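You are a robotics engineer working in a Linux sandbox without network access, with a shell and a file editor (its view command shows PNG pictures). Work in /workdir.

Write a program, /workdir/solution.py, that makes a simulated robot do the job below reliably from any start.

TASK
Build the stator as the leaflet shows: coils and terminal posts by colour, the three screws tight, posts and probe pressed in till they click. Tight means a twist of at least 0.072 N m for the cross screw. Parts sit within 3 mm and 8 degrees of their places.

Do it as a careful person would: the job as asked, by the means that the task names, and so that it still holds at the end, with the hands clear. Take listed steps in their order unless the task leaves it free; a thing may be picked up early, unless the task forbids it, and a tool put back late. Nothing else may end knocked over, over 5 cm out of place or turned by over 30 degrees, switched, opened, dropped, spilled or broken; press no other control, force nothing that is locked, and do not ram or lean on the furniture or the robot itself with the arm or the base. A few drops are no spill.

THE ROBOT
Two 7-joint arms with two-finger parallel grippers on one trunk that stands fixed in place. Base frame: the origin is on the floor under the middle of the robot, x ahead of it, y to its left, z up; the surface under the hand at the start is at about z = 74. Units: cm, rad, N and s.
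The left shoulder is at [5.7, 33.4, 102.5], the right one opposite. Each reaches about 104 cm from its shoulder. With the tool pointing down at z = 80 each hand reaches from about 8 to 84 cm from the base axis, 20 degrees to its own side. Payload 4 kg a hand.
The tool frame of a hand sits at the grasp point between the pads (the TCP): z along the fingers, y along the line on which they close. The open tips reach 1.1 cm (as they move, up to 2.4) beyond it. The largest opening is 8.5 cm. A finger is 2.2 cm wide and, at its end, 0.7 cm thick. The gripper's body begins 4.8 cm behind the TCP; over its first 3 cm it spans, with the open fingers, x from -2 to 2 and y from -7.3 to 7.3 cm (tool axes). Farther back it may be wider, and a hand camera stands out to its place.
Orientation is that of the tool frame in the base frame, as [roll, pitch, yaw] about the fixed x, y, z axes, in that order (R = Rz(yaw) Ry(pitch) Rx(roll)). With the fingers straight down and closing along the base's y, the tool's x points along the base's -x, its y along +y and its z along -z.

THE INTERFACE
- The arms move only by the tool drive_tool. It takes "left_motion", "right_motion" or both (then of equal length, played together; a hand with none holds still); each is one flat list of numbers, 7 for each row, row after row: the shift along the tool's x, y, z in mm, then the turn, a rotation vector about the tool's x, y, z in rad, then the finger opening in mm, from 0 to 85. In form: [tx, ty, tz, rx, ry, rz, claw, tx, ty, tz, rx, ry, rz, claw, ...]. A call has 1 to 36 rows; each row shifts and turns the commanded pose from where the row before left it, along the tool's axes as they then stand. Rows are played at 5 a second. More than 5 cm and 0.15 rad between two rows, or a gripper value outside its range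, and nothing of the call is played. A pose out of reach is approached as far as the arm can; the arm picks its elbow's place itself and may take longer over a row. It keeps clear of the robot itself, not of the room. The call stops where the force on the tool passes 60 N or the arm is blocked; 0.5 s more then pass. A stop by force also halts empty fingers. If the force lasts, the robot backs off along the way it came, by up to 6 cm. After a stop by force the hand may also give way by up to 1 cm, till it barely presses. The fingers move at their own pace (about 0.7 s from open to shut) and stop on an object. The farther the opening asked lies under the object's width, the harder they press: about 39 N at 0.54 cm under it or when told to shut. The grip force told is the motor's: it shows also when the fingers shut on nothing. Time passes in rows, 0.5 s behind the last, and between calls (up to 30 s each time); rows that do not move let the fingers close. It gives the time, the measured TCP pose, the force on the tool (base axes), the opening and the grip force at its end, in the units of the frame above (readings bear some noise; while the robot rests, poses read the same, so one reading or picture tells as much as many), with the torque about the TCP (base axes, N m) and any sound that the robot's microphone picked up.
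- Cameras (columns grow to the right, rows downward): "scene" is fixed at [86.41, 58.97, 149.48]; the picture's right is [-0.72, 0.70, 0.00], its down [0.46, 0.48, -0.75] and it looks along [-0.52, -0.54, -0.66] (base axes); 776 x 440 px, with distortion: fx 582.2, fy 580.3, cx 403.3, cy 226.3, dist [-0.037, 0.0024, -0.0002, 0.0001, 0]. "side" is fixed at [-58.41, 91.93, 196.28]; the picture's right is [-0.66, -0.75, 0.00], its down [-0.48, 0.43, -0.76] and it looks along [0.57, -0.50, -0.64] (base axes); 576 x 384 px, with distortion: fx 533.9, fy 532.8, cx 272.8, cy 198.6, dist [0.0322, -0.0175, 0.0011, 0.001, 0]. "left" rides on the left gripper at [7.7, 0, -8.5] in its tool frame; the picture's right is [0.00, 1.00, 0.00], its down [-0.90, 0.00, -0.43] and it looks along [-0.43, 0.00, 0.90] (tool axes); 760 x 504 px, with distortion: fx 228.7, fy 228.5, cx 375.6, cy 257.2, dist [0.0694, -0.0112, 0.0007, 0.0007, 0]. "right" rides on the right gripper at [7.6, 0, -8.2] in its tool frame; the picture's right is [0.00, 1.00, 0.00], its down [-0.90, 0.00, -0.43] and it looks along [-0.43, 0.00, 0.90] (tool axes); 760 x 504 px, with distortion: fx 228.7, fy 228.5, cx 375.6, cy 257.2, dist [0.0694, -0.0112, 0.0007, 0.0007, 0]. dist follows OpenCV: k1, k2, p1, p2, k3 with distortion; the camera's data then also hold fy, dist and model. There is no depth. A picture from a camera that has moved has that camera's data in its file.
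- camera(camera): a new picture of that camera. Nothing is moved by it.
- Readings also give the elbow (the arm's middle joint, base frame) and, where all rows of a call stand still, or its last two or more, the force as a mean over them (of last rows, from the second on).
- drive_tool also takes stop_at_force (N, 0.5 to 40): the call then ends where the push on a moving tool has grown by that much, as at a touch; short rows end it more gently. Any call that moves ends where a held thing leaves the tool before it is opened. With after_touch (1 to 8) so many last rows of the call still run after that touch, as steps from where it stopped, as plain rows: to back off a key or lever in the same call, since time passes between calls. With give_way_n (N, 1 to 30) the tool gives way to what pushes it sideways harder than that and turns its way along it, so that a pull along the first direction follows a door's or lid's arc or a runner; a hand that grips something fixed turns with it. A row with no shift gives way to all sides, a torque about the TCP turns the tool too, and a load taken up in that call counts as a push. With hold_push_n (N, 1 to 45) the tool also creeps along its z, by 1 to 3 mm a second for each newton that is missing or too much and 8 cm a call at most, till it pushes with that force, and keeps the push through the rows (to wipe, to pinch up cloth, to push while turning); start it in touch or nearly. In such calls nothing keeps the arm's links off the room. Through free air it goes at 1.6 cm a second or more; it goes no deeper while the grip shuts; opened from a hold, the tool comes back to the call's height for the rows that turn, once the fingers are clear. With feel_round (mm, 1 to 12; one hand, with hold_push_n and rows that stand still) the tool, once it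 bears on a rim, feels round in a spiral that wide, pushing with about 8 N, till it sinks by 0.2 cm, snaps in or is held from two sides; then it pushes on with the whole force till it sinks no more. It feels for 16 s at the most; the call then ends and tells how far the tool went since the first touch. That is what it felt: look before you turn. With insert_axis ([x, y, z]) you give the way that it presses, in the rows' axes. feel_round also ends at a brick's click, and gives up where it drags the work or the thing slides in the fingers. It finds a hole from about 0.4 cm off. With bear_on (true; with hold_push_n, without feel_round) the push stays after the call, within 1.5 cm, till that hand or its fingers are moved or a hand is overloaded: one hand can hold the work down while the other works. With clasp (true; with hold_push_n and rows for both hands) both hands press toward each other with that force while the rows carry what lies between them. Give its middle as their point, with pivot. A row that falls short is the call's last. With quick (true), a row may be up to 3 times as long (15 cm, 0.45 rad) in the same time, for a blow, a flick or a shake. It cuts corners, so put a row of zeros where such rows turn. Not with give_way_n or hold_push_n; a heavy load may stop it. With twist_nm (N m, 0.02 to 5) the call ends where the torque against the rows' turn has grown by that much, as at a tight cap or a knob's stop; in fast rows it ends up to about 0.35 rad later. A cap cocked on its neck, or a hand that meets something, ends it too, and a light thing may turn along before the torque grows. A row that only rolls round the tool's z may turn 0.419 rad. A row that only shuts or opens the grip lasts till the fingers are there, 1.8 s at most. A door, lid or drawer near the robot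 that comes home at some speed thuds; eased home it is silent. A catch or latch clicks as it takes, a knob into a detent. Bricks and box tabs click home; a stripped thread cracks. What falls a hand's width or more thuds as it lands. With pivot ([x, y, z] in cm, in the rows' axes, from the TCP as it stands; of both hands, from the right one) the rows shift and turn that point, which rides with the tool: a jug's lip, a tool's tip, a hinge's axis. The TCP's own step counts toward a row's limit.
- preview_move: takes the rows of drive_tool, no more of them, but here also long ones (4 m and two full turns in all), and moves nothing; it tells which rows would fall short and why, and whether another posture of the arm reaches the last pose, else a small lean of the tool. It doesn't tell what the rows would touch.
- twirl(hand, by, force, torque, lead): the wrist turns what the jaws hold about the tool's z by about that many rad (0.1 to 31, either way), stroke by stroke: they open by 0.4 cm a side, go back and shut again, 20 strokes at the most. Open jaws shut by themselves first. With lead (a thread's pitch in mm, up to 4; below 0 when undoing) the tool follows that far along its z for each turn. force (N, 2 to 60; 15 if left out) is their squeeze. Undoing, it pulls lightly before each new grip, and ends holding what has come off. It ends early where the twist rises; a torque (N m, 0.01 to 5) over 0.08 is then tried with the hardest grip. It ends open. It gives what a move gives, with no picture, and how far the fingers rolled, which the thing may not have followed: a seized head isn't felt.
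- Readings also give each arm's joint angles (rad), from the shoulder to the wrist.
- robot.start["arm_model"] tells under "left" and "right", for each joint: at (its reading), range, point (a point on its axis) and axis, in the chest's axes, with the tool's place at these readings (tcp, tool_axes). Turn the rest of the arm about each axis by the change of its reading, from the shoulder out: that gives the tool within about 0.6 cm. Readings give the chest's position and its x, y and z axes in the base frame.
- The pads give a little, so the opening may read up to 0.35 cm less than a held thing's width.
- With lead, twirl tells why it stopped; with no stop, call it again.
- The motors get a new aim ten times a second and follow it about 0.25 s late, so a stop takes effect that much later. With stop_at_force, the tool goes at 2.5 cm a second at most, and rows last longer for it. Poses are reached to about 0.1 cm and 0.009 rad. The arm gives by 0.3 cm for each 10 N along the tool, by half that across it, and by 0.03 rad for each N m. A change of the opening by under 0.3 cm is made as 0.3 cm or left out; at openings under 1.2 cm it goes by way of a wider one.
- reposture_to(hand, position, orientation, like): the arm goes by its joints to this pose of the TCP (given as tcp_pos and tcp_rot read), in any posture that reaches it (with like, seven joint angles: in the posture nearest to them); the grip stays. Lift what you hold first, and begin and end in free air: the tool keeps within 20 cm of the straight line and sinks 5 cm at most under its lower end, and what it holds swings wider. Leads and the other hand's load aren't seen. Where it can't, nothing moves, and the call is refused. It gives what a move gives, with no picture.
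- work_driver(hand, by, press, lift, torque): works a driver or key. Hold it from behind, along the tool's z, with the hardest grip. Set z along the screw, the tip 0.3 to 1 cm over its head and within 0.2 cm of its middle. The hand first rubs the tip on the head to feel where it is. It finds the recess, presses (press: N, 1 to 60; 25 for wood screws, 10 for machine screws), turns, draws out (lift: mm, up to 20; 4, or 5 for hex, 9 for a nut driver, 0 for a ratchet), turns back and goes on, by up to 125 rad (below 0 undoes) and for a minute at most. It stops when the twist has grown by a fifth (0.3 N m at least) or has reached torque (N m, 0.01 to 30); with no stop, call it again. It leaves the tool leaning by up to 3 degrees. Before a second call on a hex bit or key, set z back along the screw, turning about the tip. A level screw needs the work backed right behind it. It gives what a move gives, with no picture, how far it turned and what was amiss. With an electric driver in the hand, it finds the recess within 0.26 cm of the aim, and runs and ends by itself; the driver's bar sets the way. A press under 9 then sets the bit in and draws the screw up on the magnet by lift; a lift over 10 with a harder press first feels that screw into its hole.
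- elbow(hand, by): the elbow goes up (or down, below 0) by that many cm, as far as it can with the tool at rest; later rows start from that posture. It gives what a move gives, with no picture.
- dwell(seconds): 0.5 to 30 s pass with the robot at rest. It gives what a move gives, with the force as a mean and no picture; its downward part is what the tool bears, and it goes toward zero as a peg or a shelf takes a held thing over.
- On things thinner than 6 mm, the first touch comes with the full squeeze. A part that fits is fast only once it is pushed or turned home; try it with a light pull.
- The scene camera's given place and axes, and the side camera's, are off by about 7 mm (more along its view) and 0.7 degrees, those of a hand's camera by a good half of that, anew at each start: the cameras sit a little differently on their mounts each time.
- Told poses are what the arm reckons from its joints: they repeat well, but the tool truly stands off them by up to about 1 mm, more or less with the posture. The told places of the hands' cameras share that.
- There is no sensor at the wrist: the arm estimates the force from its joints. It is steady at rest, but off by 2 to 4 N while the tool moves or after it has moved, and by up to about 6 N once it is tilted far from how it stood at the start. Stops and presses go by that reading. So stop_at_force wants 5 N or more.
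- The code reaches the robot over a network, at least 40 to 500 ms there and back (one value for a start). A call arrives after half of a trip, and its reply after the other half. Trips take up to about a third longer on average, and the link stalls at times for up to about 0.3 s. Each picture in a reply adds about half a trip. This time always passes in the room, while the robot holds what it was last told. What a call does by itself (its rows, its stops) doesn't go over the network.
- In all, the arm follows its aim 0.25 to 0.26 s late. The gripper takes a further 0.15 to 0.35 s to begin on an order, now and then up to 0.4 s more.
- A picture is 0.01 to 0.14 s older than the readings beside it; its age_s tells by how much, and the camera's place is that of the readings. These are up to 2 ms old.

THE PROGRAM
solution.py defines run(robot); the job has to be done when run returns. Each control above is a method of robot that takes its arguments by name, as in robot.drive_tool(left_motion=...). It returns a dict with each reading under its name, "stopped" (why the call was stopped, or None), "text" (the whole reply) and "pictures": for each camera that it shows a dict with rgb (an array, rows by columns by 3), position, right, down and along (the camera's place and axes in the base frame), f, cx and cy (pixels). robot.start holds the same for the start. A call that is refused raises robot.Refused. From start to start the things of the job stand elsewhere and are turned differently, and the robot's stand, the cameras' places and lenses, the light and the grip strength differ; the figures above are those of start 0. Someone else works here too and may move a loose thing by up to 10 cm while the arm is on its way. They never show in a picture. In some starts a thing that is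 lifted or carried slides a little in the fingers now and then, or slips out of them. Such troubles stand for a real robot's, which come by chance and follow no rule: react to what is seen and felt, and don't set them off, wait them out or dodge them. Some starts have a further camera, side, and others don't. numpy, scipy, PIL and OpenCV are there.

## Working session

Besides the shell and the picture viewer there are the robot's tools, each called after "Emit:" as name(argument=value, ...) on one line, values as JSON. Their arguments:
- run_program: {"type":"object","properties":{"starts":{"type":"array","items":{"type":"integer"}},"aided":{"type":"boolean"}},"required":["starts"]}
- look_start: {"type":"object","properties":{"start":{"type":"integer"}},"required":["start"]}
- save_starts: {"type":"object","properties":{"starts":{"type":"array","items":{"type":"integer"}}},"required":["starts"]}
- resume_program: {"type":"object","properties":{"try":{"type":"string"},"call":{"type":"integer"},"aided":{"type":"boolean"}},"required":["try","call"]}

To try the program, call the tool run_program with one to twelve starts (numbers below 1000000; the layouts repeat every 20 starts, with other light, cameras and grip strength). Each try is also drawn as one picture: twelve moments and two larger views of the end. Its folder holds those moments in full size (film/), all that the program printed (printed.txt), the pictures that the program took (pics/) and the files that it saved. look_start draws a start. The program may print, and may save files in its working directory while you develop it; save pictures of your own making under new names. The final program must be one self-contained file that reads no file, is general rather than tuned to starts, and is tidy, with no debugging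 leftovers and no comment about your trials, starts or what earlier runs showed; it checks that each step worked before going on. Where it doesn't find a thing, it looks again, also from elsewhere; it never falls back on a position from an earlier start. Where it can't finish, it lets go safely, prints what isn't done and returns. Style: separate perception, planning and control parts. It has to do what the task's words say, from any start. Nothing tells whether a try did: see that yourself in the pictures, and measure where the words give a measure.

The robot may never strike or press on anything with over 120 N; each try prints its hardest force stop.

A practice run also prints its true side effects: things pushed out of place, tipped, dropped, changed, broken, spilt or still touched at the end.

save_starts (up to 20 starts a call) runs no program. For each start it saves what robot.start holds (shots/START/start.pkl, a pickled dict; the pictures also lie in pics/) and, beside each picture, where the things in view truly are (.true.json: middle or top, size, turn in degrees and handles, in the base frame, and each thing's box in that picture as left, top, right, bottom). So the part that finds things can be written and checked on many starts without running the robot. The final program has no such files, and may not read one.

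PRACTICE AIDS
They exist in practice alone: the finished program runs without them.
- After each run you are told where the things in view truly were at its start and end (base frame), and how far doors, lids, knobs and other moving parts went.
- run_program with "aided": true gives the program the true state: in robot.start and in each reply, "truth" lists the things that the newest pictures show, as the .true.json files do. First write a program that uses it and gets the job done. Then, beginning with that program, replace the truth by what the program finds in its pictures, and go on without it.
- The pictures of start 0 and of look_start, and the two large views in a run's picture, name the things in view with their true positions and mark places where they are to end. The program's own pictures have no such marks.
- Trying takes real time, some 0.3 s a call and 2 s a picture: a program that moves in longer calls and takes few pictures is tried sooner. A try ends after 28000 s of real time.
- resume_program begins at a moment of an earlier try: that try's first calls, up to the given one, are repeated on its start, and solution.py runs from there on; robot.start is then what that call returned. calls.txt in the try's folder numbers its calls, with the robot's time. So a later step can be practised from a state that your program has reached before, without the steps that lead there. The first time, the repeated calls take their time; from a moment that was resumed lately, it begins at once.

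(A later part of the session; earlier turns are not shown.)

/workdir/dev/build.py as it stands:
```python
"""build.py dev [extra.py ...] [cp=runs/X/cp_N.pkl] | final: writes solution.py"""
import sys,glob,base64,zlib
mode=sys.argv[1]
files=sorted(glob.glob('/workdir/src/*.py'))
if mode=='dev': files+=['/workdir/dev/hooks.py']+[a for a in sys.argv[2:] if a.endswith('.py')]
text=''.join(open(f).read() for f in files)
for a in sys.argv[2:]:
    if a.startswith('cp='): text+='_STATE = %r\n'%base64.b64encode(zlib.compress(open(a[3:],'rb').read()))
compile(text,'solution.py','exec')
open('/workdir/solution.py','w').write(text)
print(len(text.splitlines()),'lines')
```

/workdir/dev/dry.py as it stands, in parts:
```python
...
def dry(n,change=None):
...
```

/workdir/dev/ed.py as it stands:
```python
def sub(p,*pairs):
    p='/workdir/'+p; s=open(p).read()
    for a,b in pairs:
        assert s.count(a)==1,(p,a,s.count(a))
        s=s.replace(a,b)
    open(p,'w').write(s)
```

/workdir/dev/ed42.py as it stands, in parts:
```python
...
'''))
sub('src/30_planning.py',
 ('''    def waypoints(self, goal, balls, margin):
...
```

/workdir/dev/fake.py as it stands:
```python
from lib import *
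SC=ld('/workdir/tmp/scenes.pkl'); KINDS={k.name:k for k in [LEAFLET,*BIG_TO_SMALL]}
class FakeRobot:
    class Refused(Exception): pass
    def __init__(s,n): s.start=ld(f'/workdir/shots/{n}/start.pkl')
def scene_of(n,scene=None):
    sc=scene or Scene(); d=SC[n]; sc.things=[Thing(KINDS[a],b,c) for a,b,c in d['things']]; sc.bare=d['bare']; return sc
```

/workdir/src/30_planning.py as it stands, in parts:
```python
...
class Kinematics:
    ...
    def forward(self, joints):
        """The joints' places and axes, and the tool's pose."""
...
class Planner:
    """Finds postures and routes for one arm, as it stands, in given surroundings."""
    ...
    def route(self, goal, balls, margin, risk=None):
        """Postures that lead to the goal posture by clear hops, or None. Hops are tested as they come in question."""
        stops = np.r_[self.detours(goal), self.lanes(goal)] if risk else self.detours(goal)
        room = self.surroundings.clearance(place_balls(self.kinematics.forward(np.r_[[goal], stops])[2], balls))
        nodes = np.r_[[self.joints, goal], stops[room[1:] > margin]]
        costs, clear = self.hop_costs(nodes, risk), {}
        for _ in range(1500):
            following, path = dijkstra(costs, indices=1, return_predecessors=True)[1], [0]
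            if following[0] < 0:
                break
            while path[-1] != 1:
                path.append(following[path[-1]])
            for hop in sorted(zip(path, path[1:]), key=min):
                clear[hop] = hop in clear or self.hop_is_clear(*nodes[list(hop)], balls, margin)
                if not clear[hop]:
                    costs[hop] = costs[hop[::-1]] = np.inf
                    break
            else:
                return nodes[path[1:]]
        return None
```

```bash
cd /workdir; cat src/24_scene.py
```

```text
@dataclass(eq=False)
class Kind:
    """A sort of thing: how many there are, how it looks and what room it takes, in its own frame.

    Rest is its pose in the frame of its pattern, which lies on the bench. Balls cover it when carried.
    Toppled holds its other looks, for when it has fallen over.
    """
    name: str
    count: int
    pattern: Pattern
    outline: object
    solids: list
    balls: np.ndarray = None
    middle: tuple = (0, 0, 0)
    rest: np.ndarray = None
    peg: Peg = None
    toppled: tuple = ()


def coil_kind(colour):
    fan = rad(np.linspace(-27, 27, 4))
    outline = np.r_[polar(COIL_OUTER + 0.05, fan), polar(COIL_INNER, fan[[3, 0]])]
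    kind = Kind(colour + " coil", 2, coil_pattern(colour), coil_outline(colour),
                [solid(outline, 0, COIL_TOP), drum(polar(PIN_CIRCLE, 0), 0.15, 0, PIN_TOP)],
                np.array([(3.4, y, z, 1.5) for y in (-0.8, 0.8) for z in (1.2, 4.0)]), COIL_MIDDLE, np.eye(4))
    kind.toppled = [replace(kind, pattern=toppled_pattern(colour, down), outline=toppled_outline(colour),
                            rest=toppled(down)) for down in rad([0, 119, 180, 241])]
    return kind


def ring_kind():
    solids = [drum(0, RING_OUTER, 0, RING_TOP)] + [drum(ear, 0.8, 0, RING_TOP) for ear in polar(EAR_CIRCLE, EARS)]
    solids += [drum(polar(SOCKET_CIRCLE, angle), 0.76, 0, SOCKET_TOP) for angle in SOCKETS.values()]
    return Kind("ring", 1, ring_pattern(), ring_outline, solids,
                np.c_[circle(5.8, 12, 0.9), np.full(12, 1.1)], rest=np.eye(4))


def peg_kind(peg, count=1, pattern=None, outline=None):
    balls = [(0, 0, z, radius) for low, high, radius, _ in peg.sections
             for z in np.linspace(low, high, int(high - low) // 2 + 3)[1:-1]]
    return Kind(peg.name, count, pattern or peg_pattern(peg), outline or peg_outline(peg),
                [drum(0, radius, low, high) for low, high, radius, _ in peg.sections],
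                np.array(balls), peg.middle, lying(peg), peg)


HOUSING = Kind("housing", 1, housing_pattern(True), housing_outline,
               [box((-PLATE_HALF, -PLATE_HALF, 0), (PLATE_HALF, PLATE_HALF, PLATE_TOP)), drum(0, 5.3, 0, RIM_TOP),
                drum(PROBE_HOLE, 0.8, 0, PROBE_HOLE[2])]
               + [drum(ear, 0.7, 0, PILLAR_TOP) for ear in polar(EAR_CIRCLE, EARS)], rest=np.eye(4))
RACK = Kind("rack", 1, rack_pattern(), rack_outline,
            [box((-RACK_LENGTH / 2, -RACK_WIDTH / 2, 0), (RACK_LENGTH / 2, RACK_WIDTH / 2, RACK_TOP)),
             box((-13.9, -RACK_WIDTH / 2, 0), (13.9, RACK_WIDTH / 2, 0.6))], rest=np.eye(4))
LEAFLET = Kind("leaflet", 1, leaflet_pattern(), leaflet_outline,
               placed(turn(x=np.pi / 2), [solid([(-9.7, 0), (9.9, 0), (5.9, 26.8), (5.3, 26.8)], -21.1, 21.1)]))
COILS = {colour: coil_kind(colour) for colour in POCKETS}
RING = ring_kind()
SCREWS = peg_kind(SCREW, 3)
SCREWDRIVER = peg_kind(DRIVER, 1, driver_pattern(), driver_outline)
TERMINALS = {colour: peg_kind(peg) for colour, peg in POSTS.items()}
SENSOR = peg_kind(PROBE)
BIG_TO_SMALL = [HOUSING, RACK, RING, SCREWDRIVER, *COILS.values(), SENSOR, *TERMINALS.values(), SCREWS]


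@dataclass(eq=False)
class Hole:
    """Where a peg goes: the place of its tip, in the frame of ring or housing, and how deep that lies."""
    kind: Kind
    tip: np.ndarray
    depth: float
    in_ring: bool = True


SCREW_HOLES = [Hole(SCREWS, polar(EAR_CIRCLE, angle, -0.3), RING_TOP + 0.3) for angle in EARS]
CLICK_HOLES = [Hole(TERMINALS[colour], polar(SOCKET_CIRCLE, angle, SOCKET_TOP - 0.9), 0.9)
               for colour, angle in SOCKETS.items()] + [Hole(SENSOR, PROBE_HOLE - 2.4 * UP, 2.4, False)]


@dataclass(eq=False)
class Thing:
    """A thing that was seen: how well it matched, from how far and in how many views; and grasps tried in vain."""
    kind: Kind
    pose: np.ndarray
    score: float = 1.0
    range: float = 0.0
    views: int = 1
    tried: tuple = ()

    @property
    def middle(self):
        return apply(self.pose, self.kind.middle)

    @property
    def solids(self):
        return placed(self.pose, self.kind.solids)

    @property
    def stands(self):
        return self.pose[2, 2] > 0.8

    @property
    def defies_grip(self):
        return self.pose[2, 2] < -0.8 or len(self.tried) > 3


def settled(views, kind, pose):
    """Fits a thing that rests on the bench to views. Thin shafts, like ends and arcs need several beginnings."""
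    pivot = shift(*apply(pose, kind.middle))
    poses, spreads = [pose], [0.4, 0.4, 0.04, 0, 0, 0.12]
    if kind is SCREWDRIVER:
        poses = [about(apply(pose, 14 * UP), turn(z=yaw)) @ pose @ shift(z=slide)
                 for yaw in rad([-4, -2, 0, 2, 4]) for slide in (-0.7, 0, 0.6)]
    elif kind is LEAFLET:
        spreads = [0.4, 0.4, 0, 0, 0, 0.01]
    elif kind in TERMINALS.values():
        poses.append(about(pivot[:3, 3], turn(z=np.pi)) @ pose)
    elif kind in COILS.values():
        poses += [pose @ turn(z=yaw) for yaw in rad([-14, -7, 7, 14])]
    elif kind.middle is COIL_MIDDLE:
        poses = [about(apply(pose, (COIL_MIDDLE[0], 0, COIL_TOP / 2)), turn(z=yaw)) @ pose @ shift(z=slide)
                 for yaw in (0, np.pi) for slide in (-0.5, 0, 0.5)]
        spreads = [0.4, 0.4, 0.1, 0.04, 0.04, 0.12]
    return best_of(fit(views, kind.outline, first, spreads, pivot=pivot) for first in poses)


def matches(view, kind, floor, allowed, most, least):
    """Where a kind's pattern shows on a floor: how well each place agrees by colour, and the fit to its edges."""
    return [(match, settled([view], kind, pose @ kind.rest))
            for match, pose in search(view, kind.pattern, floor, allowed, most) if match > least]


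def best_of(fits):
    return max(fits, key=lambda result: result.share)


def in_fingers(view, kind, pose):
    """Fits a held part, given and found in the tool frame. It may have slid or tipped between the pads."""
    grip, pose = view.tool @ shift(z=fingertip(view.gap) - 0.5), view.tool @ pose
    found = fit([view], kind.outline, pose, [0.12, 0.05, 0.05, 0.01, 0.02, 0.01], (3, 2, 1.5), grip)
    if found.share < 0.75:
        slides = ((0, 0, 0), (0.4, 0, 0), (-0.4, 0, 0), (0, 0.5, 0), (0, 1.0, 0), (0, 0, 0.15), (0, 0, -0.15))
        slid = best_of(fit([view], kind.outline, grip @ shift(x, 0, z) @ turn(y=tip) @ inverse(grip) @ pose,
                           [0.3, 0.04, 0.3, 0.015, 0.1, 0.015], (6, 4, 3, 2, 1.5), grip) for x, z, tip in slides)
        found = slid if slid.share > found.share + 0.12 else found
    return replace(found, pose=inverse(view.tool) @ found.pose)


def bit_in_view(view, pose):
    """Fits the held driver's end, seen against the bench. It tips about the place where the pads hold it."""
    grip = view.tool @ shift(z=fingertip(view.gap) - 1.2)
    firsts = [grip @ turn(x, y) @ inverse(grip) @ view.tool @ pose
              for x in np.linspace(-0.075, 0.075, 7) for y in np.linspace(-0.12, 0.12, 9)]
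    found = best_of(fit([view], bit_outline, first, [0, 0, 0, 0.03, 0.03, 0], (4, 3, 2, 1.5), grip) for first in firsts)
    return Fit(inverse(view.tool) @ found.pose, found.share, found.sureness)


def in_seat(view, kind, seat):
    """Fits a part that was let go at its seat; it may have stuck higher up."""
    return best_of(fit([view], kind.outline, raised(seat, height), [0.1, 0.1, 0.3, 0.02, 0.02, 0.03],
                       pivot=shift(*apply(seat, kind.middle))) for height in (0, 0.8, 1.6))


def calibrate_colours(views):
    """Sets a camera's white balance so that the bench, which fills most of these views, looks as usual."""
    colours = []
    for view in views:
        spots = grid(np.arange(32, 75), view.eye[1] + np.arange(-30, 31), BENCH)
        colours.append(view.sample(view.rgb, view.project(spots[view.sees(spots, 0.5)])))
    colours = np.concatenate(colours) + 1.0
    gains = np.array(BENCH_COLOUR) / np.median(colours / colours[:, 1:2], 0)
    views[0].mount.gains = np.clip(gains, 0.65, 1.5).astype(np.float32)
    for view in views:
        view.maps.clear()


def calibrate_by_pads(views):
    """Finds where a hand's camera sits from where the finger pads show."""
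    sightings = [(view, pads_outline(view.gap), lambda six, v=view: inverse(v.told @ step(six)) @ v.tool, False)
                 for view in views]
    tries = [refine(sightings, [0.6, 0.6, 1.0, 0, 0, 0], (8, 5, 3, 2, 1.5), (x, y, z, 0, 0, 0))
             for x, y, z in itertools.product((0, -0.45, 0.45), (-0.25, 0.25), (0, -1, 1))]
    views[0].mount.error = max(tries, key=lambda result: result[1])[0]


def calibrate_by_housing(views, housing):
    """Finds how a hand's camera sits and where the housing is, from views at several yaws. Its height is known."""
    mount, sightings = views[0].mount, []
    for view in views:
        def seen(numbers, view=view):
            return inverse(view.told @ step(numbers[:6]))

        sightings += [(view, housing_outline, lambda n, seen=seen: seen(n) @ housing @ step(n[6:]), True),
                      (view, pads_outline(view.gap), lambda n, seen=seen, v=view: seen(n) @ v.tool, False)]
    spreads = [0.6, 0.6, 1.0, 0.01, 0.01, 0.01, 0.5, 0.5, 0.02, 0.003, 0.003, 0.05]
    numbers, share, _ = refine(sightings, spreads, (6, 4, 3, 2, 2, 1.5, 1.5), np.r_[mount.error, np.zeros(6)])
    if share < 0.45:
        raise Setback("the housing doesn't look as it should")
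    mount.error = numbers[:6]
    pose = housing @ step(numbers[6:])
    return upright(*pose[:3, 3], yaw_of(pose))


class Scene:
    """What is known of the bench: loose things, what is fitted into the housing, and marks that look like things."""

    CELLS = np.stack(np.meshgrid(np.arange(10.0, 105), np.arange(-85.0, 86), indexing="ij"), -1)

    def __init__(self):
        self.bench, self.surveyed = BENCH, False
        self.things, self.fitted, self.marks = [], [], []
        self.bare = np.zeros(self.CELLS.shape[:2], bool)

    def wanted(self, kind):
        """How many of a kind must still lie about."""
        return kind.count - sum(thing.kind is kind for thing in self.fitted)

    def loose(self, kind):
        """The likeliest things of a kind, as many as are wanted at most."""
        things = [thing for thing in self.things if thing.kind is kind]
        return sorted(things, key=lambda thing: -thing.score - 0.04 * min(thing.views, 4))[:self.wanted(kind)]

    def missing(self):
        return [kind for kind in BIG_TO_SMALL if len(self.loose(kind)) < self.wanted(kind)]

    @property
    def housing(self):
        return self.loose(HOUSING)[0]

    @property
    def ring(self):
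        """The fitted ring, or None."""
        return next((part for part in self.fitted if part.kind is RING), None)

    def seat(self, hole):
        """The pose of a peg in its hole."""
        return self.housing.pose @ (self.ring.pose if hole.in_ring else np.eye(4)) @ shift(*hole.tip)

    def seated(self):
        """The fitted parts, in the base frame."""
        return [Thing(part.kind, self.housing.pose @ part.pose) for part in self.fitted]

    def solids(self, without=None, kinds=(LEAFLET, *BIG_TO_SMALL)):
        """The room that things take; the fitted parts go with the housing."""
        things = [thing for kind in kinds for thing in self.loose(kind) if thing is not without]
        if any(thing.kind is HOUSING for thing in things):
            things += self.seated()
        return [planes for thing in things for planes in thing.solids]

    def unseen(self):
        """Room to keep out of: at first all of the bench, later either side, where other work may stand."""
        sides = self.CELLS[0, self.bare.sum(0) > 15, 1]
        top = self.bench + LEAFLET_TOP[2]
        if not len(sides):
            return [box((20, -200, 0), (200, 200, top))]
        return [box((20, -200, 0), (200, sides.min() - 12, top)), box((20, sides.max() + 12, 0), (200, 200, top))]

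    def on_bench(self, spots, radius):
        """The share of bare bench around each spot."""
        cells = np.round(np.asarray(spots)[..., None, :2] + circle(radius, 12, 0)[:, :2] - self.CELLS[0, 0])
        inside = ((cells >= 0) & (cells < self.bare.shape)).all(-1)
        cells = np.clip(cells, 0, np.array(self.bare.shape) - 1).astype(int)
        return (self.bare[cells[..., 0], cells[..., 1]] & inside).mean(-1)

    def inland(self, spots):
        """How far spots lie from the edge of the bench, which is the biggest bare patch."""
        patches = cv2.connectedComponents(cv2.erode(self.bare.astype(np.uint8), np.ones((3, 3))))[1]
        cells = self.CELLS[patches == np.bincount(patches[patches > 0], minlength=1).argmax()]
        return 1 - room_from([solid(cv2.convexHull(cells.astype(np.float32))[:, 0], 0, 1000)], spots)

    def risk(self, spots):
        """How bad it would be to drop a thing from each spot: high up, or near the edge, housing or leaflet."""
        height, floor = spots[:, 2] - self.bench, spots * [1, 1, 0] + (self.bench + 0.1) * UP
        bounce = ramp(height, 5.5, 12)
        spread = 12 + 18 * bounce
        return (0.02 * height + 0.5 * bounce + 7 * ramp(self.inland(spots) / spread, 1, 0) ** 2
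                + (0.3 + 1.4 * bounce) * ramp(distance(spots, self.housing.middle), 17, 7)
                + 0.9 * ramp(room_from(self.solids(kinds=[LEAFLET]), floor) / spread, 0.9, 0))

    def has_room(self, kind, poses):
        """Whether a thing would lie well on the bench and clear of all others, in each pose."""
        balls = place_balls(poses, kind.balls)
        return ((room_from(self.solids(), balls[..., :3]) > balls[..., 3] + 2)
                & (self.on_bench(balls[..., :3], 4) > 0.7)).all(1)

    def free_spots(self, radius):
        """Places on the bench with bare room around them."""
        spots = self.CELLS[::2, ::2][self.bare[::2, ::2]]
        spots = np.c_[spots, np.full(len(spots), self.bench)]
        spots = spots[(self.on_bench(spots, radius + 1) > 0.8) & (self.on_bench(spots, radius / 2) > 0.8)]
        return spots[room_from(self.solids(), spots + 0.3 * UP) > radius]

    def note_bench(self, view):
        spots = np.concatenate([self.CELLS, np.full(self.bare.shape + (1,), self.bench)], -1)
        self.bare |= view.sees(spots, 0.3) & (view.shows("bench", view.project(spots)) > 0.6)

    def find_leaflet(self, views):
        places = np.array(list(itertools.product(np.arange(50, 112, 2.0), np.arange(-36, 37, 3.0),
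                                                 rad(np.arange(-42, 43, 7.0)))))
        scores = agreement(views, LEAFLET.pattern, places, self.bench)
        score, (x, y, yaw) = max((climb(views, LEAFLET.pattern, places[k], self.bench, 1.5)
                                  for k in np.argsort(-scores)[:6]), key=lambda pair: pair[0])
        if score > 0.5:
            pose = fit(views, leaflet_outline, upright(x, y, self.bench, yaw), [1, 1, 0, 0, 0, 0.05], (8, 5, 3, 2)).pose
            self.things = [thing for thing in self.things if thing.kind is not LEAFLET]
            self.things.append(Thing(LEAFLET, pose, score))

    def sight(self, view, kind, centre=None, within=np.inf):
        """The things of a kind that a view shows on the bench, but not on or behind bigger things."""
        bigger = BIG_TO_SMALL[:BIG_TO_SMALL.index(kind)] + [LEAFLET]
        if kind.peg is None or kind is SCREWDRIVER:
            bigger = [other for other in bigger if other is not RACK]
        others = self.solids(kinds=bigger) if kind is not HOUSING else []

        def allowed(spots, slack=0.5 if kind is SCREWS else 0.15):
            near = np.flatnonzero((distance(spots, view.eye) < 1.5 * (view.eye[2] - self.bench))
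                                  & (distance(spots, spots if centre is None else centre) < within))
            near = near[(self.on_bench(spots[near], 2 + kind.pattern.size / 2) > 0.3) & (self.inland(spots[near]) > 1)]
            return near[~crosses(others, view.eye, spots[near], slack)]

        def over_plate(spots):
            near = np.flatnonzero(distance(spots, self.housing.middle) < 16)
            return near[~crosses(others, view.eye, spots[near], 0.1)]

        found = matches(view, kind, self.bench, allowed, 2 * self.wanted(kind) + 1, 0.28)
        if kind is SCREWDRIVER and self.surveyed:
            found += matches(view, kind, self.bench + PLATE_TOP, over_plate, 1, 0.62)
        things = [Thing(kind, fitted.pose, (match + fitted.share) / 2) for match, fitted in found]
        things += [Thing(kind, fitted.pose, match * (0.15 + fitted.share)) for guise in kind.toppled if self.surveyed
                   for match, fitted in matches(view, guise, self.bench, allowed, 2, 0.6)]
        things = [thing for thing in things if thing.score > (0.7 if kind is SCREWS else 0.54)]
        if kind is SCREWS and self.surveyed:
            for odd in self.screws_by_walls(view, allowed) + self.upended_screws(view, allowed):
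                things += [odd] * all(distance(odd.middle, thing.middle) > 1.6 for thing in things)
        things = [thing for thing in things if room_from(others, thing.middle) > 0.1
                  and not any(mark.kind is kind and distance(mark.middle, thing.middle) < 0.7 for mark in self.marks)]
        for driver in self.loose(SCREWDRIVER) if kind is SCREWS else ():
            shaft = apply(driver.pose, np.arange(-1, 11, 0.5)[:, None] * UP)
            things = [thing for thing in things if not self.lines_up(view, thing.middle, shaft)]
        if kind.peg and kind is not SCREWDRIVER:
            things += [thing for thing in self.in_rack(view, kind)
                       if centre is None or distance(thing.middle, centre) < within]
        for thing in things:
            thing.range = np.linalg.norm(thing.middle - view.eye)
        return things

    def screws_by_walls(self, view, allowed):
        """Screws that lie against housing, rack or leaflet, with bare bench on one side only."""
        walls = [planes for kind in (HOUSING, RACK, LEAFLET) for thing in self.loose(kind) for planes in thing.solids]
        walled = view.against(walls)

        def beside(spots):
            near = allowed(spots, 0.05)
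            return near[(room_from(walls, spots[near]) < 1.5) & (np.linalg.norm(spots[near] - view.eye, axis=1) < 33)]

        def stands_out(pose):
            around = [[(x, side * y, 0.3) for x, y in ((-1.7, 0.15), (1.7, 0.15), (0, 0.9))] for side in (-1, 1)]
            return view.shows("bench", view.project(apply(pose, around))).min(1).max() > 0.5

        fits = [settled([walled], SCREWS, pose @ SCREWS.rest)
                for match, pose in search(walled, SCREWS.pattern, self.bench, beside, 2)
                if match > 0.84 and stands_out(pose)]
        return [Thing(SCREWS, found.pose, 0.4 + 0.4 * found.share) for found in fits if found.share > 0.5]

    def upended_screws(self, view, allowed):
        return [Thing(SCREWS, pose @ shift(z=SCREW.length) @ turn(x=np.pi), 0.7 * match)
                for match, pose in search(view, upended_pattern(), self.bench, allowed, 5) if match > 0.94]

    @staticmethod
    def lines_up(view, point, others):
        """Whether a view shows a point next to one of some others."""
        return distance(view.on_plane(view.project(others), point[2]), point).min() < 1.2

    def in_rack(self, view, kind):
        """The pegs of a kind that stand in the rack. A screw shows by hiding its hole."""
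        if not self.loose(RACK):
            return []
        holes = apply(self.loose(RACK)[0].pose, RACK_HOLES)
        ways = holes - view.eye
        seen = view.sees(holes, 0.5) & (np.linalg.norm(ways, axis=1) < np.minimum(50, -1.4 * ways[:, 2]))
        if kind is SCREWS:
            seen &= ~crosses(self.solids(kinds=(SENSOR, *TERMINALS.values())), view.eye, holes, 0.4)
            grey = view.image.min(2)
            dots = view.sample(grey, view.project(holes[:, None] + grid(*[np.linspace(-0.2, 0.2, 5)] * 2, 0)))
            white = np.median(view.sample(grey, view.project(holes[:, None] + circle(1.1, 8, 0))), 1)
            depth = (1 - dots.min(1) / white) * np.linalg.norm(ways, axis=1)
            seen &= white > 140
            usual = np.percentile(depth[seen], 65) if seen.sum() >= 3 else 0
            scores = 0.9 - 0.55 * depth / usual if usual > 6 else np.zeros(len(holes))
        else:
            low, high, radius, colour = max(kind.peg.sections, key=lambda section: section[1] - section[0]
                                            if section[3] != "steel" else 0)
            body = np.concatenate([circle(0.8 * radius, 8, RACK_FLOOR - RACK_TOP + z)
                                   for z in np.linspace(low, high, 5)[1:-1]])
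            share = {name: view.shows(name, view.project(holes[:, None] + body)).mean(1)
                     for name in (colour, "red", "blue")}
            scores = 0.9 * ramp(share[colour], 0, 0.3)
            if colour == "yellow":
                scores *= ramp(share["red"] + share["blue"], 0.15, 0.05)
        return [Thing(kind, shift(*hole[:2], self.bench + RACK_FLOOR), score)
                for hole, score in zip(holes[seen], scores[seen]) if score > 0.55]

    def merge(self, new):
        """Adds a sighting; of two at one place, the nearer and better one counts."""
        for old in self.things:
            if old.kind is new.kind and distance(old.middle, new.middle) < 0.5 + 0.6 * new.kind.pattern.size:
                old.views += 1
                if new.score - 0.004 * new.range > old.score - 0.004 * old.range:
                    old.pose, old.score, old.range = new.pose, new.score, new.range
                return
        self.things.append(new)

    def take_in(self, views, kinds):
        """Looks for kinds of things in views."""
        for view in views:
            self.note_bench(view)
        for kind in (kind for kind in BIG_TO_SMALL if kind in kinds and self.wanted(kind)):
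            for view in views:
                for thing in self.sight(view, kind):
                    self.merge(thing)
            if kind in (HOUSING, RACK):
                for thing in self.loose(kind):
                    thing.pose = fit(views, kind.outline, thing.pose, [0.5, 0.5, 0, 0, 0, 0.05], (4, 3, 2)).pose

    def check(self, view, thing):
        """Finds a thing again in a close view; it may have been moved. Forgets it if it isn't there."""
        for other in self.loose(RACK) + self.loose(SCREWDRIVER) + self.loose(LEAFLET):
            if other is not thing and room_from(other.solids, thing.middle) < 6:
                found = settled([view], other.kind, other.pose)
                other.pose = found.pose if found.share > 0.5 else other.pose
        rivals = [other.middle for other in self.loose(thing.kind) if other is not thing]
        found = [new for new in self.sight(view, thing.kind, thing.middle, 15)
                 if all(distance(new.middle, rival) > 1.5 for rival in rivals)]
        if not found:
            self.things.remove(thing)
            return False
        best = max(found, key=lambda new: new.score - 0.01 * distance(new.middle, thing.middle))
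        thing.pose, thing.score, thing.range, thing.views = best.pose, best.score, best.range, 4
        self.things = [other for other in self.things if other is thing or other.kind is not thing.kind
                       or distance(other.middle, thing.middle) > 1.5]
        return True

    def check_housing(self, view):
        """Corrects the poses of housing and ring by a close view. Tells whether the housing has been moved."""
        found, moved = self.fit_stator(view, self.housing.pose), False
        if found.share < 0.45:
            places = search(view, housing_pattern(not self.ring), self.bench,
                            lambda spots: distance(spots, self.housing.middle) < 20, 3)
            best = best_of([found] + [self.fit_stator(view, pose) for _, pose in places])
            found, moved = best, best.share > 0.45 and best is not found
        if found.share > 0.45:
            self.housing.pose = found.pose
            if self.ring:
                ring = fit([view.behind(self.hiding())], ring_outline, found.pose @ self.ring.pose,
                           [0.1, 0.1, 0, 0, 0, 0.02], (3, 2, 1.5))
                self.ring.pose = inverse(found.pose) @ ring.pose if ring.share > 0.5 else self.ring.pose
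        return moved

    def hiding(self):
        """The solids of the fitted parts that hide some of housing and ring."""
        return [planes for part in self.seated() if part.kind is not RING for planes in part.solids]

    def fit_stator(self, view, pose):
        """Fits the housing, as far as it is built."""
        def with_ring(eye):
            ring = self.ring.pose
            return joined([plate_outline(eye), ring_outline(apply(inverse(ring), eye)).moved(ring)])

        hiding = placed(pose @ inverse(self.housing.pose), self.hiding())
        return fit([view.behind(hiding)], with_ring if self.ring else housing_outline, pose,
                   [0.3, 0.3, 0.06, 0, 0, 0.03])
```

```bash
cd /workdir/dev; cat t66.py; cat dry.py; OMP_NUM_THREADS=1 timeout 560 python t66.py 18 2>&1 | tail -70
```

```text
from dry import *
_hop=Arm.hop
def hop(s,j,g=None,h=4):
    r=_hop(s,j,g,h)
    if s.load: print('  ',s.load.kind.name[:8],s.held.middle.round(0),'inl',round(float(SC[0].inland(s.held.middle))),'risk',SC[0].risk(s.held.middle[None]).round(1),'t',round(s.rig.robot.t))
    return r
Arm.hop=hop
SC=[]
_pick=Handler.pick
def pick(s,p): print(p.thing.kind.name,p.thing.middle.round(0),'housing',s.scene.housing.middle.round(0)); return _pick(s,p)
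Handler.pick=pick
dry(int(sys.argv[1]),SC.append)
"""Kinematic dry run of the whole job on surveyed layouts (no pictures, no physics): dry.py layouts..."""
from fake import *
import lib
LOG=[]
def _note(*a):
    if a[0] in ('pick','SETBACK','put down','aim','SETBACK in recovery'): LOG.append(a)
lib.note=_note; lib.note_truth=lambda *a:None
class Kin(FakeRobot):
    def __init__(s,n):
        super().__init__(n); s.t=0
    def bind(s,rig): s.rig=rig; s.state={a.name:[a.pose.copy(),a.joints.copy(),a.gap] for a in rig.arms}
    def reply(s,**k):
        r=dict(stopped=None,text='',**k)
        for n,(p,q,g) in s.state.items():
            with warnings.catch_warnings():
                warnings.simplefilter('ignore'); e=Rotation.from_matrix(p[:3,:3]).as_euler('xyz')
            r.update({n+'_tcp_pos':p[:3,3],n+'_tcp_rot':e,n+'_joint angles':q,n+'_ft_force':[0,0,0],n+'_finger_gap':g})
        return r
    def drive_tool(s,left_motion=None,right_motion=None,**o):
        n='left' if left_motion else 'right'; st=s.state[n]; arm=getattr(s.rig,n)
        for row in np.reshape(left_motion or right_motion,(-1,7)):
            assert np.linalg.norm(row[:3])<=50 and np.linalg.norm(row[3:6])<=.15
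            st[0]=st[0]@shift(*row[:3]/10)@turn(*row[3:6]); q,ok=arm.kinematics.solve(st[0],st[1],8); st[1]=q[0]; s.t+=.2
            if not ok[0]: LOG.append(('SHORT',n,st[0][:3,3].round()))
        if not arm.load: st[2]=row[6]/10
        s.t+=.7
        if 'give_way_n' in o: s.rig.clicks+=1
        return s.reply()
    def reposture_to(s,hand,position,orientation,like):
        st=s.state[hand]; s.t+=1.1+2.8*np.abs(st[1]-like).max(); st[0]=frame(Rotation.from_euler('xyz',orientation).as_matrix(),position); st[1]=np.array(like); return s.reply()
    def work_driver(s,**k): s.t+=80; r=s.reply(turned=20); r['stopped']='twist'; return r
def close_on(self,g): w=g.width; self.claw=max(w-.8,0); self.gap=self.rig.robot.state[self.name][2]=w; return True
def touch(self,tool,first,last,up=None): self.glide(tool,1.0); self.rig.robot.t+=4; return 0.0
Arm.close_on=close_on; Arm.touch=touch
class V:
    def behind(s,x): return s
Arm.look=lambda s:V()
Lookout.confirm=lambda s,v,t:True; Lookout.check_load=lambda s,a:None; lib.Job.lower_peg=staticmethod(lambda a,t,d:(a.glide(t),True)[1]); Lookout.check_housing=lambda s,v:None; Lookout.check_seat=lambda s,*a:None; Lookout.review_housing=lambda s:None
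def follow(s,t): s.scene.things.append(Thing(t.kind,upright(*t.middle[:2],74,1.0)@t.kind.rest))
Lookout.follow=follow; Lookout.search=lambda *a:None
lib.bit_in_view=lambda v,p:Fit(p,1,None)
def dry(n,change=None):
    LOG.clear(); t=time.time(); r=Kin(n); job=Job(r); r.bind(job.rig); scene_of(n,job.scene)
    if change: change(job.scene)
    for a in job.rig.arms: a.grip(2.0); job.mover.park(a)
    steps=job.steps()[1:]; lib.TRIES=2
    while steps and job.attempt(*steps[0]): steps.pop(0)
    out=[]
    for a in LOG:
        if a[0]=='pick': out.append(a[1].replace(' coil','C').replace(' post','P').replace('screwdriver','DRV')[-4:].strip()+a[2][0].upper())
        elif a[0]=='put down': out.append('(down)')
        elif a[0]=='aim': out.append(f'<{a[3]:.0f}>')
        else: out.append(str(a))
    print(n,f'sim {r.t:.0f} cpu {time.time()-t:.0f}','LEFT '+steps[0][0] if steps else 'ok',' '.join(out)[:700],flush=True)
if __name__=='__main__':
    for n in sys.argv[1:]: dry(int(n))
   blue coi [ 59. -13.  86.] inl 26 risk [2.9] t 159
ring [ 39. -30.  74.] housing [ 57. -10.  74.]
   ring [ 47. -30.  77.] inl 14 risk [0.1] t 181
   ring [ 40. -32.  77.] inl 7 risk [1.4] t 188
   ring [ 57. -10.  89.] inl 24 risk [3.] t 190
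screw [ 69. -29.  74.] housing [ 57. -10.  74.]
   screw [ 76. -18.  80.] inl 25 risk [0.9] t 219
   screw [58. 22. 88.] inl 25 risk [1.4] t 224
   screw [58. 14. 84.] inl 25 risk [0.9] t 241
   screw [ 52. -13.  84.] inl 19 risk [2.3] t 243
screw [ 58. -33.  74.] housing [ 57. -10.  74.]
   screw [ 46. -18.  79.] inl 13 risk [0.2] t 278
   screw [45. -9. 81.] inl 12 risk [0.9] t 281
   screw [44. -1. 83.] inl 11 risk [1.9] t 283
   screw [45.  7. 84.] inl 12 risk [2.3] t 286
   screw [51. 22. 84.] inl 18 risk [1.] t 288
   screw [67. -2. 84.] inl 34 risk [1.6] t 313
   screw [ 62. -14.  84.] inl 29 risk [2.3] t 315
screw [ 71. -14.  74.] housing [ 57. -10.  74.]
   screw [71. -6. 77.] inl 30 risk [0.6] t 348
   screw [55. 10. 77.] inl 22 risk [0.1] t 350
   screw [60. 16. 86.] inl 27 risk [1.3] t 355
   screw [58. 22. 88.] inl 25 risk [1.4] t 357
   screw [58. -4. 84.] inl 25 risk [2.2] t 376
screwdriver [ 45. -46.  76.] housing [ 57. -10.  74.]
   screwdri [ 44. -20.  78.] inl 11 risk [0.1] t 411
   screwdri [ 44. -12.  78.] inl 11 risk [0.2] t 412
   screwdri [46.  9. 78.] inl 13 risk [0.1] t 415
screwdriver [46.  9. 75.] housing [ 57. -10.  74.]
   screwdri [54. 17. 78.] inl 21 risk [0.1] t 445
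   screwdri [58.  5. 97.] inl 25 risk [2.] t 449
   screwdri [ 64. -22.  93.] inl 31 risk [1.9] t 452
   screwdri [ 52. -13.  95.] inl 19 risk [3.7] t 481
   screwdri [ 56. -27.  87.] inl 23 risk [1.3] t 645
   screwdri [ 62. -14.  95.] inl 29 risk [3.1] t 654
   screwdri [ 56. -27.  87.] inl 23 risk [1.3] t 819
   screwdri [ 56. -27.  95.] inl 23 risk [1.5] t 827
   screwdri [58. -4. 95.] inl 25 risk [3.2] t 830
   screwdri [ 64. -22.  93.] inl 31 risk [1.9] t 994
   screwdri [ 60. -12.  95.] inl 27 risk [3.1] t 1015
   screwdri [50. 19. 78.] inl 17 risk [0.1] t 1020
   screwdri [52.  5. 78.] inl 19 risk [0.1] t 1022
blue post [ 57. -37.  75.] housing [ 57. -10.  74.]
   blue pos [ 65. -37.  78.] inl 32 risk [0.1] t 1050
   blue pos [57. 11. 78.] inl 24 risk [0.1] t 1053
   blue pos [64. 19. 91.] inl 30 risk [1.5] t 1058
   blue pos [58. 22. 93.] inl 25 risk [1.5] t 1060
   blue pos [ 57. -14.  87.] inl 24 risk [3.] t 1080
red post [ 73. -45.  75.] housing [ 57. -10.  74.]
   red post [ 64. -44.  79.] inl 28 risk [0.1] t 1118
   red post [57. 11. 78.] inl 24 risk [0.1] t 1122
   red post [58. 22. 96.] inl 25 risk [1.6] t 1127
   red post [58. 22. 93.] inl 25 risk [1.5] t 1128
   red post [61. -8. 87.] inl 28 risk [2.9] t 1147
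yellow post [ 71. -51.  75.] housing [ 57. -10.  74.]
   yellow p [63. 13. 78.] inl 30 risk [0.2] t 1185
   yellow p [58. 22. 96.] inl 25 risk [1.6] t 1190
   yellow p [58. 22. 93.] inl 25 risk [1.5] t 1192
   yellow p [54. -7. 87.] inl 21 risk [3.3] t 1210
probe [ 67. -59.  75.] housing [ 57. -10.  74.]
   probe [ 67. -59.  81.] inl 13 risk [0.4] t 1245
   probe [58. 22. 92.] inl 25 risk [1.5] t 1251
   probe [58. 14. 84.] inl 25 risk [0.9] t 1269
   probe [50. -2. 84.] inl 17 risk [2.1] t 1271
   probe [51. -9. 84.] inl 18 risk [2.4] t 1273
screwdriver [52.  5. 75.] housing [ 57. -10.  74.]
putting the screwdriver back: the right arm finds no way
screwdriver [50.  7. 75.] housing [ 57. -10.  74.]
putting the screwdriver back: the right arm finds no way
18 sim 1356 cpu 246 LEFT putting the screwdriver back redCR redCL lowCL lowCL lueCL lueCL ringL crewR crewR crewR DRVR (down) DRVL <0> <0> <0> (down) luePR redPR lowPR robeR DRVR ('SETBACK', 'putting the screwdriver back', Setback('the right arm finds no way')) (down) DRVR ('SETBACK', 'putting the screwdriver back', Setback('the right arm finds no way')) (down)
```

```bash
cd /workdir/dev; cat > t67.py <<'EOF'
from dry import *
import pickle
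_route=Planner.route
def route(s,goal,balls,margin,risk=None):
    t=time.time(); n=[0]; h=s.hop_is_clear
    def hh(*a): n[0]+=1; return h(*a)
    s.hop_is_clear=hh
    r=_route(s,goal,balls,margin,risk); del s.hop_is_clear
    if time.time()-t>1.5 or r is None:
        ends=s.kinematics.forward([s.joints,goal])[2][:,:3,3]
        print('route',ends.round(0).tolist(),'margin',margin,'risk',bool(risk),'tests',n[0],'cpu',round(time.time()-t,1),None if r is None else len(r), s.joints.round(1),goal.round(1))
        if r is None and risk:
            n[0]=0; r2=_route(s,goal,balls,margin,None); print('   without risk',None if r2 is None else s.kinematics.forward(r2)[2][:,:3,3].round(0).tolist())
    return r
Planner.route=route
dry(int(sys.argv[1]))
EOF
OMP_NUM_THREADS=1 timeout 570 python t67.py 18 2>&1 | tail -50
```

```text
route [[43.0, -5.0, 83.0], [61.0, -10.0, 89.0]] margin 1.5 risk True tests 232 cpu 2.8 3 [ 0.6  0.6 -0.1  1.7  0.   0.8 -1.2] [ 0.4  0.8  0.   1.2 -0.   1.2 -2. ]
route [[57.0, 19.0, 83.0], [54.0, -10.0, 89.0]] margin 1.5 risk True tests 121 cpu 1.7 2 [ 0.3  0.7 -0.   1.5  0.   0.9  0.5] [ 0.7  0.9 -0.   0.9  0.   1.3  0.9]
route [[63.0, 3.0, 83.0], [56.0, -13.0, 89.0]] margin 1.5 risk True tests 227 cpu 2.6 3 [ 0.5  1.   0.   0.9 -0.   1.2 -0.9] [ 0.7  1.   0.   0.7 -0.   1.4 -0.1]
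route [[55.0, 28.0, 83.0], [59.0, -13.0, 89.0]] margin 1.5 risk True tests 175 cpu 2.5 3 [ 0.1  0.7  0.   1.7 -0.   0.8 -0.5] [ 0.7  1.2  0.   0.4 -0.   1.6 -1.2]
route [[69.0, -30.0, 79.0], [59.0, 20.0, 88.0]] margin 1.5 risk True tests 128 cpu 1.9 2 [ 0.   1.  -0.   1.1  0.   1.1 -1.8] [ 0.4  1.4 -0.   0.6 -1.4  1.5 -1.1]
route [[57.0, -33.0, 79.0], [50.0, 20.0, 83.0]] margin 1.5 risk True tests 142 cpu 1.7 5 [-0.   0.8 -0.   1.6  0.   0.8  0.2] [ 0.2  1.3 -0.6  1.9 -2.5  1.1 -2.7]
route [[43.0, -46.0, 80.0], [45.0, 7.0, 79.0]] margin 1.5 risk True tests 1605 cpu 21.3 None [-0.4  0.6 -0.   2.1 -0.   0.4  0.2] [ 0.8  0.9 -0.   1.4  0.   0.9  0.2]
   without risk [[56.0, -26.0, 102.0], [45.0, 7.0, 79.0]]
route [[45.0, 7.0, 79.0], [64.0, -21.0, 95.0]] margin 1.5 risk True tests 247 cpu 3.9 3 [ 0.6  0.7 -0.   1.8  0.   0.7 -1.7] [ 0.4  1.2 -0.   1.1 -1.8  1.2 -0.8]
route [[64.0, -21.0, 95.0], [50.0, 5.0, 79.0]] margin 1.5 risk True tests 274 cpu 4.1 3 [ 0.4  1.2 -0.   1.1 -1.8  1.2 -0.8] [ 0.6  0.8  0.   1.6 -0.   0.8 -0.5]
route [[71.0, -52.0, 79.0], [59.0, 20.0, 90.0]] margin 1.5 risk True tests 226 cpu 3.2 3 [-0.3  1.1 -0.   0.8  0.   1.2 -1.6] [ 0.4  1.5 -0.   0.6 -1.5  1.6 -1. ]
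route [[65.0, -59.0, 79.0], [59.0, 20.0, 90.0]] margin 1.5 risk True tests 87 cpu 1.9 2 [-0.4  1.  -0.   1.   0.   1.1  0.4] [ 0.4  1.5 -0.   0.6 -1.5  1.6  2.1]
route [[50.0, 5.0, 79.0], [43.0, -46.0, 80.0]] margin 1.5 risk True tests 1602 cpu 21.2 None [ 0.7  0.9  0.   1.3 -0.   0.9 -0.7] [-0.4  0.6 -0.   2.1  0.   0.4  0.2]
   without risk [[58.0, -17.0, 101.0], [43.0, -46.0, 80.0]]
route [[50.0, 5.0, 79.0], [43.0, -46.0, 80.0]] margin 0.8 risk True tests 1604 cpu 21.7 None [ 0.7  0.9  0.   1.3 -0.   0.9 -0.7] [-0.4  0.6 -0.   2.1  0.   0.4  0.2]
   without risk [[58.0, -17.0, 101.0], [43.0, -46.0, 80.0]]
route [[50.0, 5.0, 79.0], [43.0, -46.0, 80.0]] margin 0.0 risk True tests 1604 cpu 21.0 None [ 0.7  0.9  0.   1.3 -0.   0.9 -0.7] [-0.4  0.6 -0.   2.1  0.   0.4  0.2]
   without risk [[57.0, -27.0, 102.0], [43.0, -46.0, 80.0]]
putting the screwdriver back: the right arm finds no way
route [[48.0, 7.0, 79.0], [43.0, -46.0, 80.0]] margin 1.5 risk True tests 1603 cpu 21.7 None [ 0.8  0.9  0.   1.3 -0.   0.9 -0.7] [-0.4  0.6 -0.   2.1 -0.   0.4  0.2]
   without risk [[57.0, -15.0, 101.0], [43.0, -46.0, 80.0]]
route [[48.0, 7.0, 79.0], [43.0, -46.0, 80.0]] margin 0.8 risk True tests 1606 cpu 20.1 None [ 0.8  0.9  0.   1.3 -0.   0.9 -0.7] [-0.4  0.6 -0.   2.1 -0.   0.4  0.2]
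   without risk [[57.0, -27.0, 102.0], [43.0, -46.0, 80.0]]
route [[48.0, 7.0, 79.0], [43.0, -46.0, 80.0]] margin 0.0 risk True tests 1608 cpu 14.9 None [ 0.8  0.9  0.   1.3 -0.   0.9 -0.7] [-0.4  0.6 -0.   2.1 -0.   0.4  0.2]
   without risk [[57.0, -27.0, 102.0], [43.0, -46.0, 80.0]]
putting the screwdriver back: the right arm finds no way
18 sim 1356 cpu 242 LEFT putting the screwdriver back redCR redCL lowCL lowCL lueCL lueCL ringL crewR crewR crewR DRVR (down) DRVL <0> <0> <0> (down) luePR redPR lowPR robeR DRVR ('SETBACK', 'putting the screwdriver back', Setback('the right arm finds no way')) (down) DRVR ('SETBACK', 'putting the screwdriver back', Setback('the right arm finds no way')) (down)
```

```bash
cd /workdir/dev; python - <<'EOF'
from ed import sub
sub('src/30_planning.py',
("        for _ in range(1500):\n","        for _ in range(400 if risk else 1500):\n"),
("""                return nodes[path[1:]]
        return None
""","""                return nodes[path[1:]]
        return self.route(goal, balls, margin) if risk else None
"""))
EOF
(OMP_NUM_THREADS=1 timeout 570 python dry.py 18 13 > ../tmp/d1.txt 2>&1 &) ; OMP_NUM_THREADS=1 timeout 500 python dry.py 4 7 2>&1 | tail; sleep 45; cat ../tmp/d1.txt; cat exp/e16.py; cat t57.py
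```

```text
4 sim 1283 cpu 79 ok redCL redCL lowCL lowCL lueCL lueCR ringR crewR crewR crewL DRVL <0> <0> <0> (down) luePR redPR lowPR robeR
7 sim 1249 cpu 91 ok redCL redCL lowCL lowCL lueCL lueCL ringL crewR crewL crewL DRVR <0> <0> <0> (down) luePR redPR (down) redPR lowPR robeR
18 sim 1333 cpu 110 ok redCR redCL lowCL lowCL lueCL lueCL ringL crewR crewR crewR DRVR (down) DRVL <0> <0> <0> (down) luePR redPR lowPR robeR DRVR (down)
13 sim 1239 cpu 71 ok ('SHORT', 'left', array([ 42.,  34., 108.])) ('SHORT', 'left', array([ 42.,  34., 108.])) redCL redCL lowCL lowCL lueCL lueCR lueCR ('SHORT', 'right', array([24., 34., 87.])) ('SHORT', 'right', array([24., 34., 87.])) ('SHORT', 'right', array([24., 34., 87.])) ('SHORT', 'right', array([24., 34., 87.])) ('SHORT', 'right', array([24., 34., 87.])) ('SHORT', 'right', array([24., 34., 87.])) ('SHORT', 'right', array([24., 34., 87.])) ('SHORT', 'right', array([24., 34., 87.])) ('SHORT', 'right', array([24., 34., 87.])) ('SHORT', 'right', array([24., 34., 87.])) ('SHORT', 'right', array([24., 34., 87.])) ('SHORT', 'right', array([24., 34., 87.])) ('SHORT', 'right', array([24., 34., 87.])) ('SHORT',

_hop, _rng = Arm.hop, []
def _dropping(self, joints, goal=None, halvings=4):
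    if not _rng: _rng.append(np.random.default_rng(int(abs(self.rig.robot.start["left_tcp_pos"][0] * 1000) + self.rig.robot.start["pictures"]["left"]["f"] * 100)))
    rng = _rng[0]
    if self.load and halvings == 4 and rng.random() < 0.05:
        part = rng.uniform(0, 0.85)
        if part > 0.15: _hop(self, self.joints + part * (joints - self.joints))
        tools = self.kinematics.forward(np.linspace(self.joints, joints, 30))[2]
        way = unit(tools[1, :3, 3] - tools[0, :3, 3]) * rng.uniform(0.3, 1.5)
        way = way * min(1, np.linalg.norm(tools[-1, :3, 3] - tools[0, :3, 3]) / 6)
        note("TEST DROP", self.load.kind.name, self.held.middle)
        self.drive([shift(*way * k) @ self.pose for k in (1, 2, 3, 4)], self.gap + 1.5)
        self.grip(self.claw)
    return _hop(self, joints, goal, halvings)
Arm.hop = _dropping
import glob,re,numpy as np
np.set_printoptions(precision=2,suppress=True,linewidth=170)
rows=[];st=[]
for f in sorted(glob.glob('/workdir/runs/03[678]_start*/log.txt')+glob.glob('/workdir/runs/04[1-9]_start*/log.txt')):
    cur=None;prev=None;fresh=True
    for l in open(f):
        if 'taker gap' in l: fresh=True
        m=re.search(r'\] bit (\S+) (\S+) \[(.*?)\] (\S+)',l)
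        if m:
            b=[*map(float,m[3].split()),float(m[4])]
            if prev is not None and abs(prev[0])>=.8: st.append((prev[0],b[0]))
            prev=b; bit=b
        if '] aim ' in l:
            prev=None
            cur=dict(f=f.split('/')[3],bit=bit,lean=float(re.search(r'lean (\S+)',l)[1]),res=[],fresh=fresh,err=None); rows.append(cur); fresh=False
        m=re.search(r'truth cross screw \[(.*?)\]',l)
        if m and cur and not cur['res'] and cur['err'] is None: cur['err']=list(map(float,m[1].split()))
        m=re.search(r'work_driver: (.*?) \|.*turned: (\S+)',l)
        if m and cur: cur['res'].append((m[1],float(m[2])))
rows=[r for r in rows if r['res'] and abs(r['bit'][2]-16)<.6]
ok=np.array([('twist' in r['res'][-1][0]) for r in rows]); first=np.array([r['res'][0][0]=='None' or 'twist' in r['res'][0][0] for r in rows])
off=np.array([np.hypot(*r['bit'][:2]) for r in rows]); x=np.array([r['bit'][0] for r in rows]); lean=np.array([r['lean'] for r in rows]); gap=np.array([r['bit'][3] for r in rows]); fresh=np.array([r['fresh'] for r in rows])
print(len(rows),ok.mean(),first.mean())
def tab(name,v,edges):
    print(name,' '.join(f"[{a},{b}):{ok[m].sum()}/{m.sum()}" for a,b in zip(edges,edges[1:]) for m in [(v>=a)&(v<b)]))
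tab('off',off,[0,.15,.25,.35,.45,.55,.7,1,3]); tab('x',x,[-3,-.7,-.5,-.3,-.1,.1,.3,3]); tab('lean',lean,[0,1,3,5,20]); tab('gap',gap,[2.5,2.95,3.05,3.2,4])
e=np.array([np.hypot(*r['err'][:2]) if r['err'] else -1 for r in rows]); tab('err',e,[-2,0,.05,.1,.15,.3])
ez=np.array([r['err'][2] if r['err'] else -1 for r in rows]); tab('errz',ez,[-.9,-.3,-.2,-.1,0,.1,.5])
print('fresh',np.array([r['bit'][0] for r in rows if r['fresh']]),ok[fresh].mean())
print('fresh gap',np.array([r['bit'][3] for r in rows if r['fresh']]))
print('straighten',st)
from collections import Counter
print(Counter(r['res'][-1][0][-25:] for r in rows))
```

```bash
cd /workdir; python dev/build.py dev
```

```text
3015 lines
```

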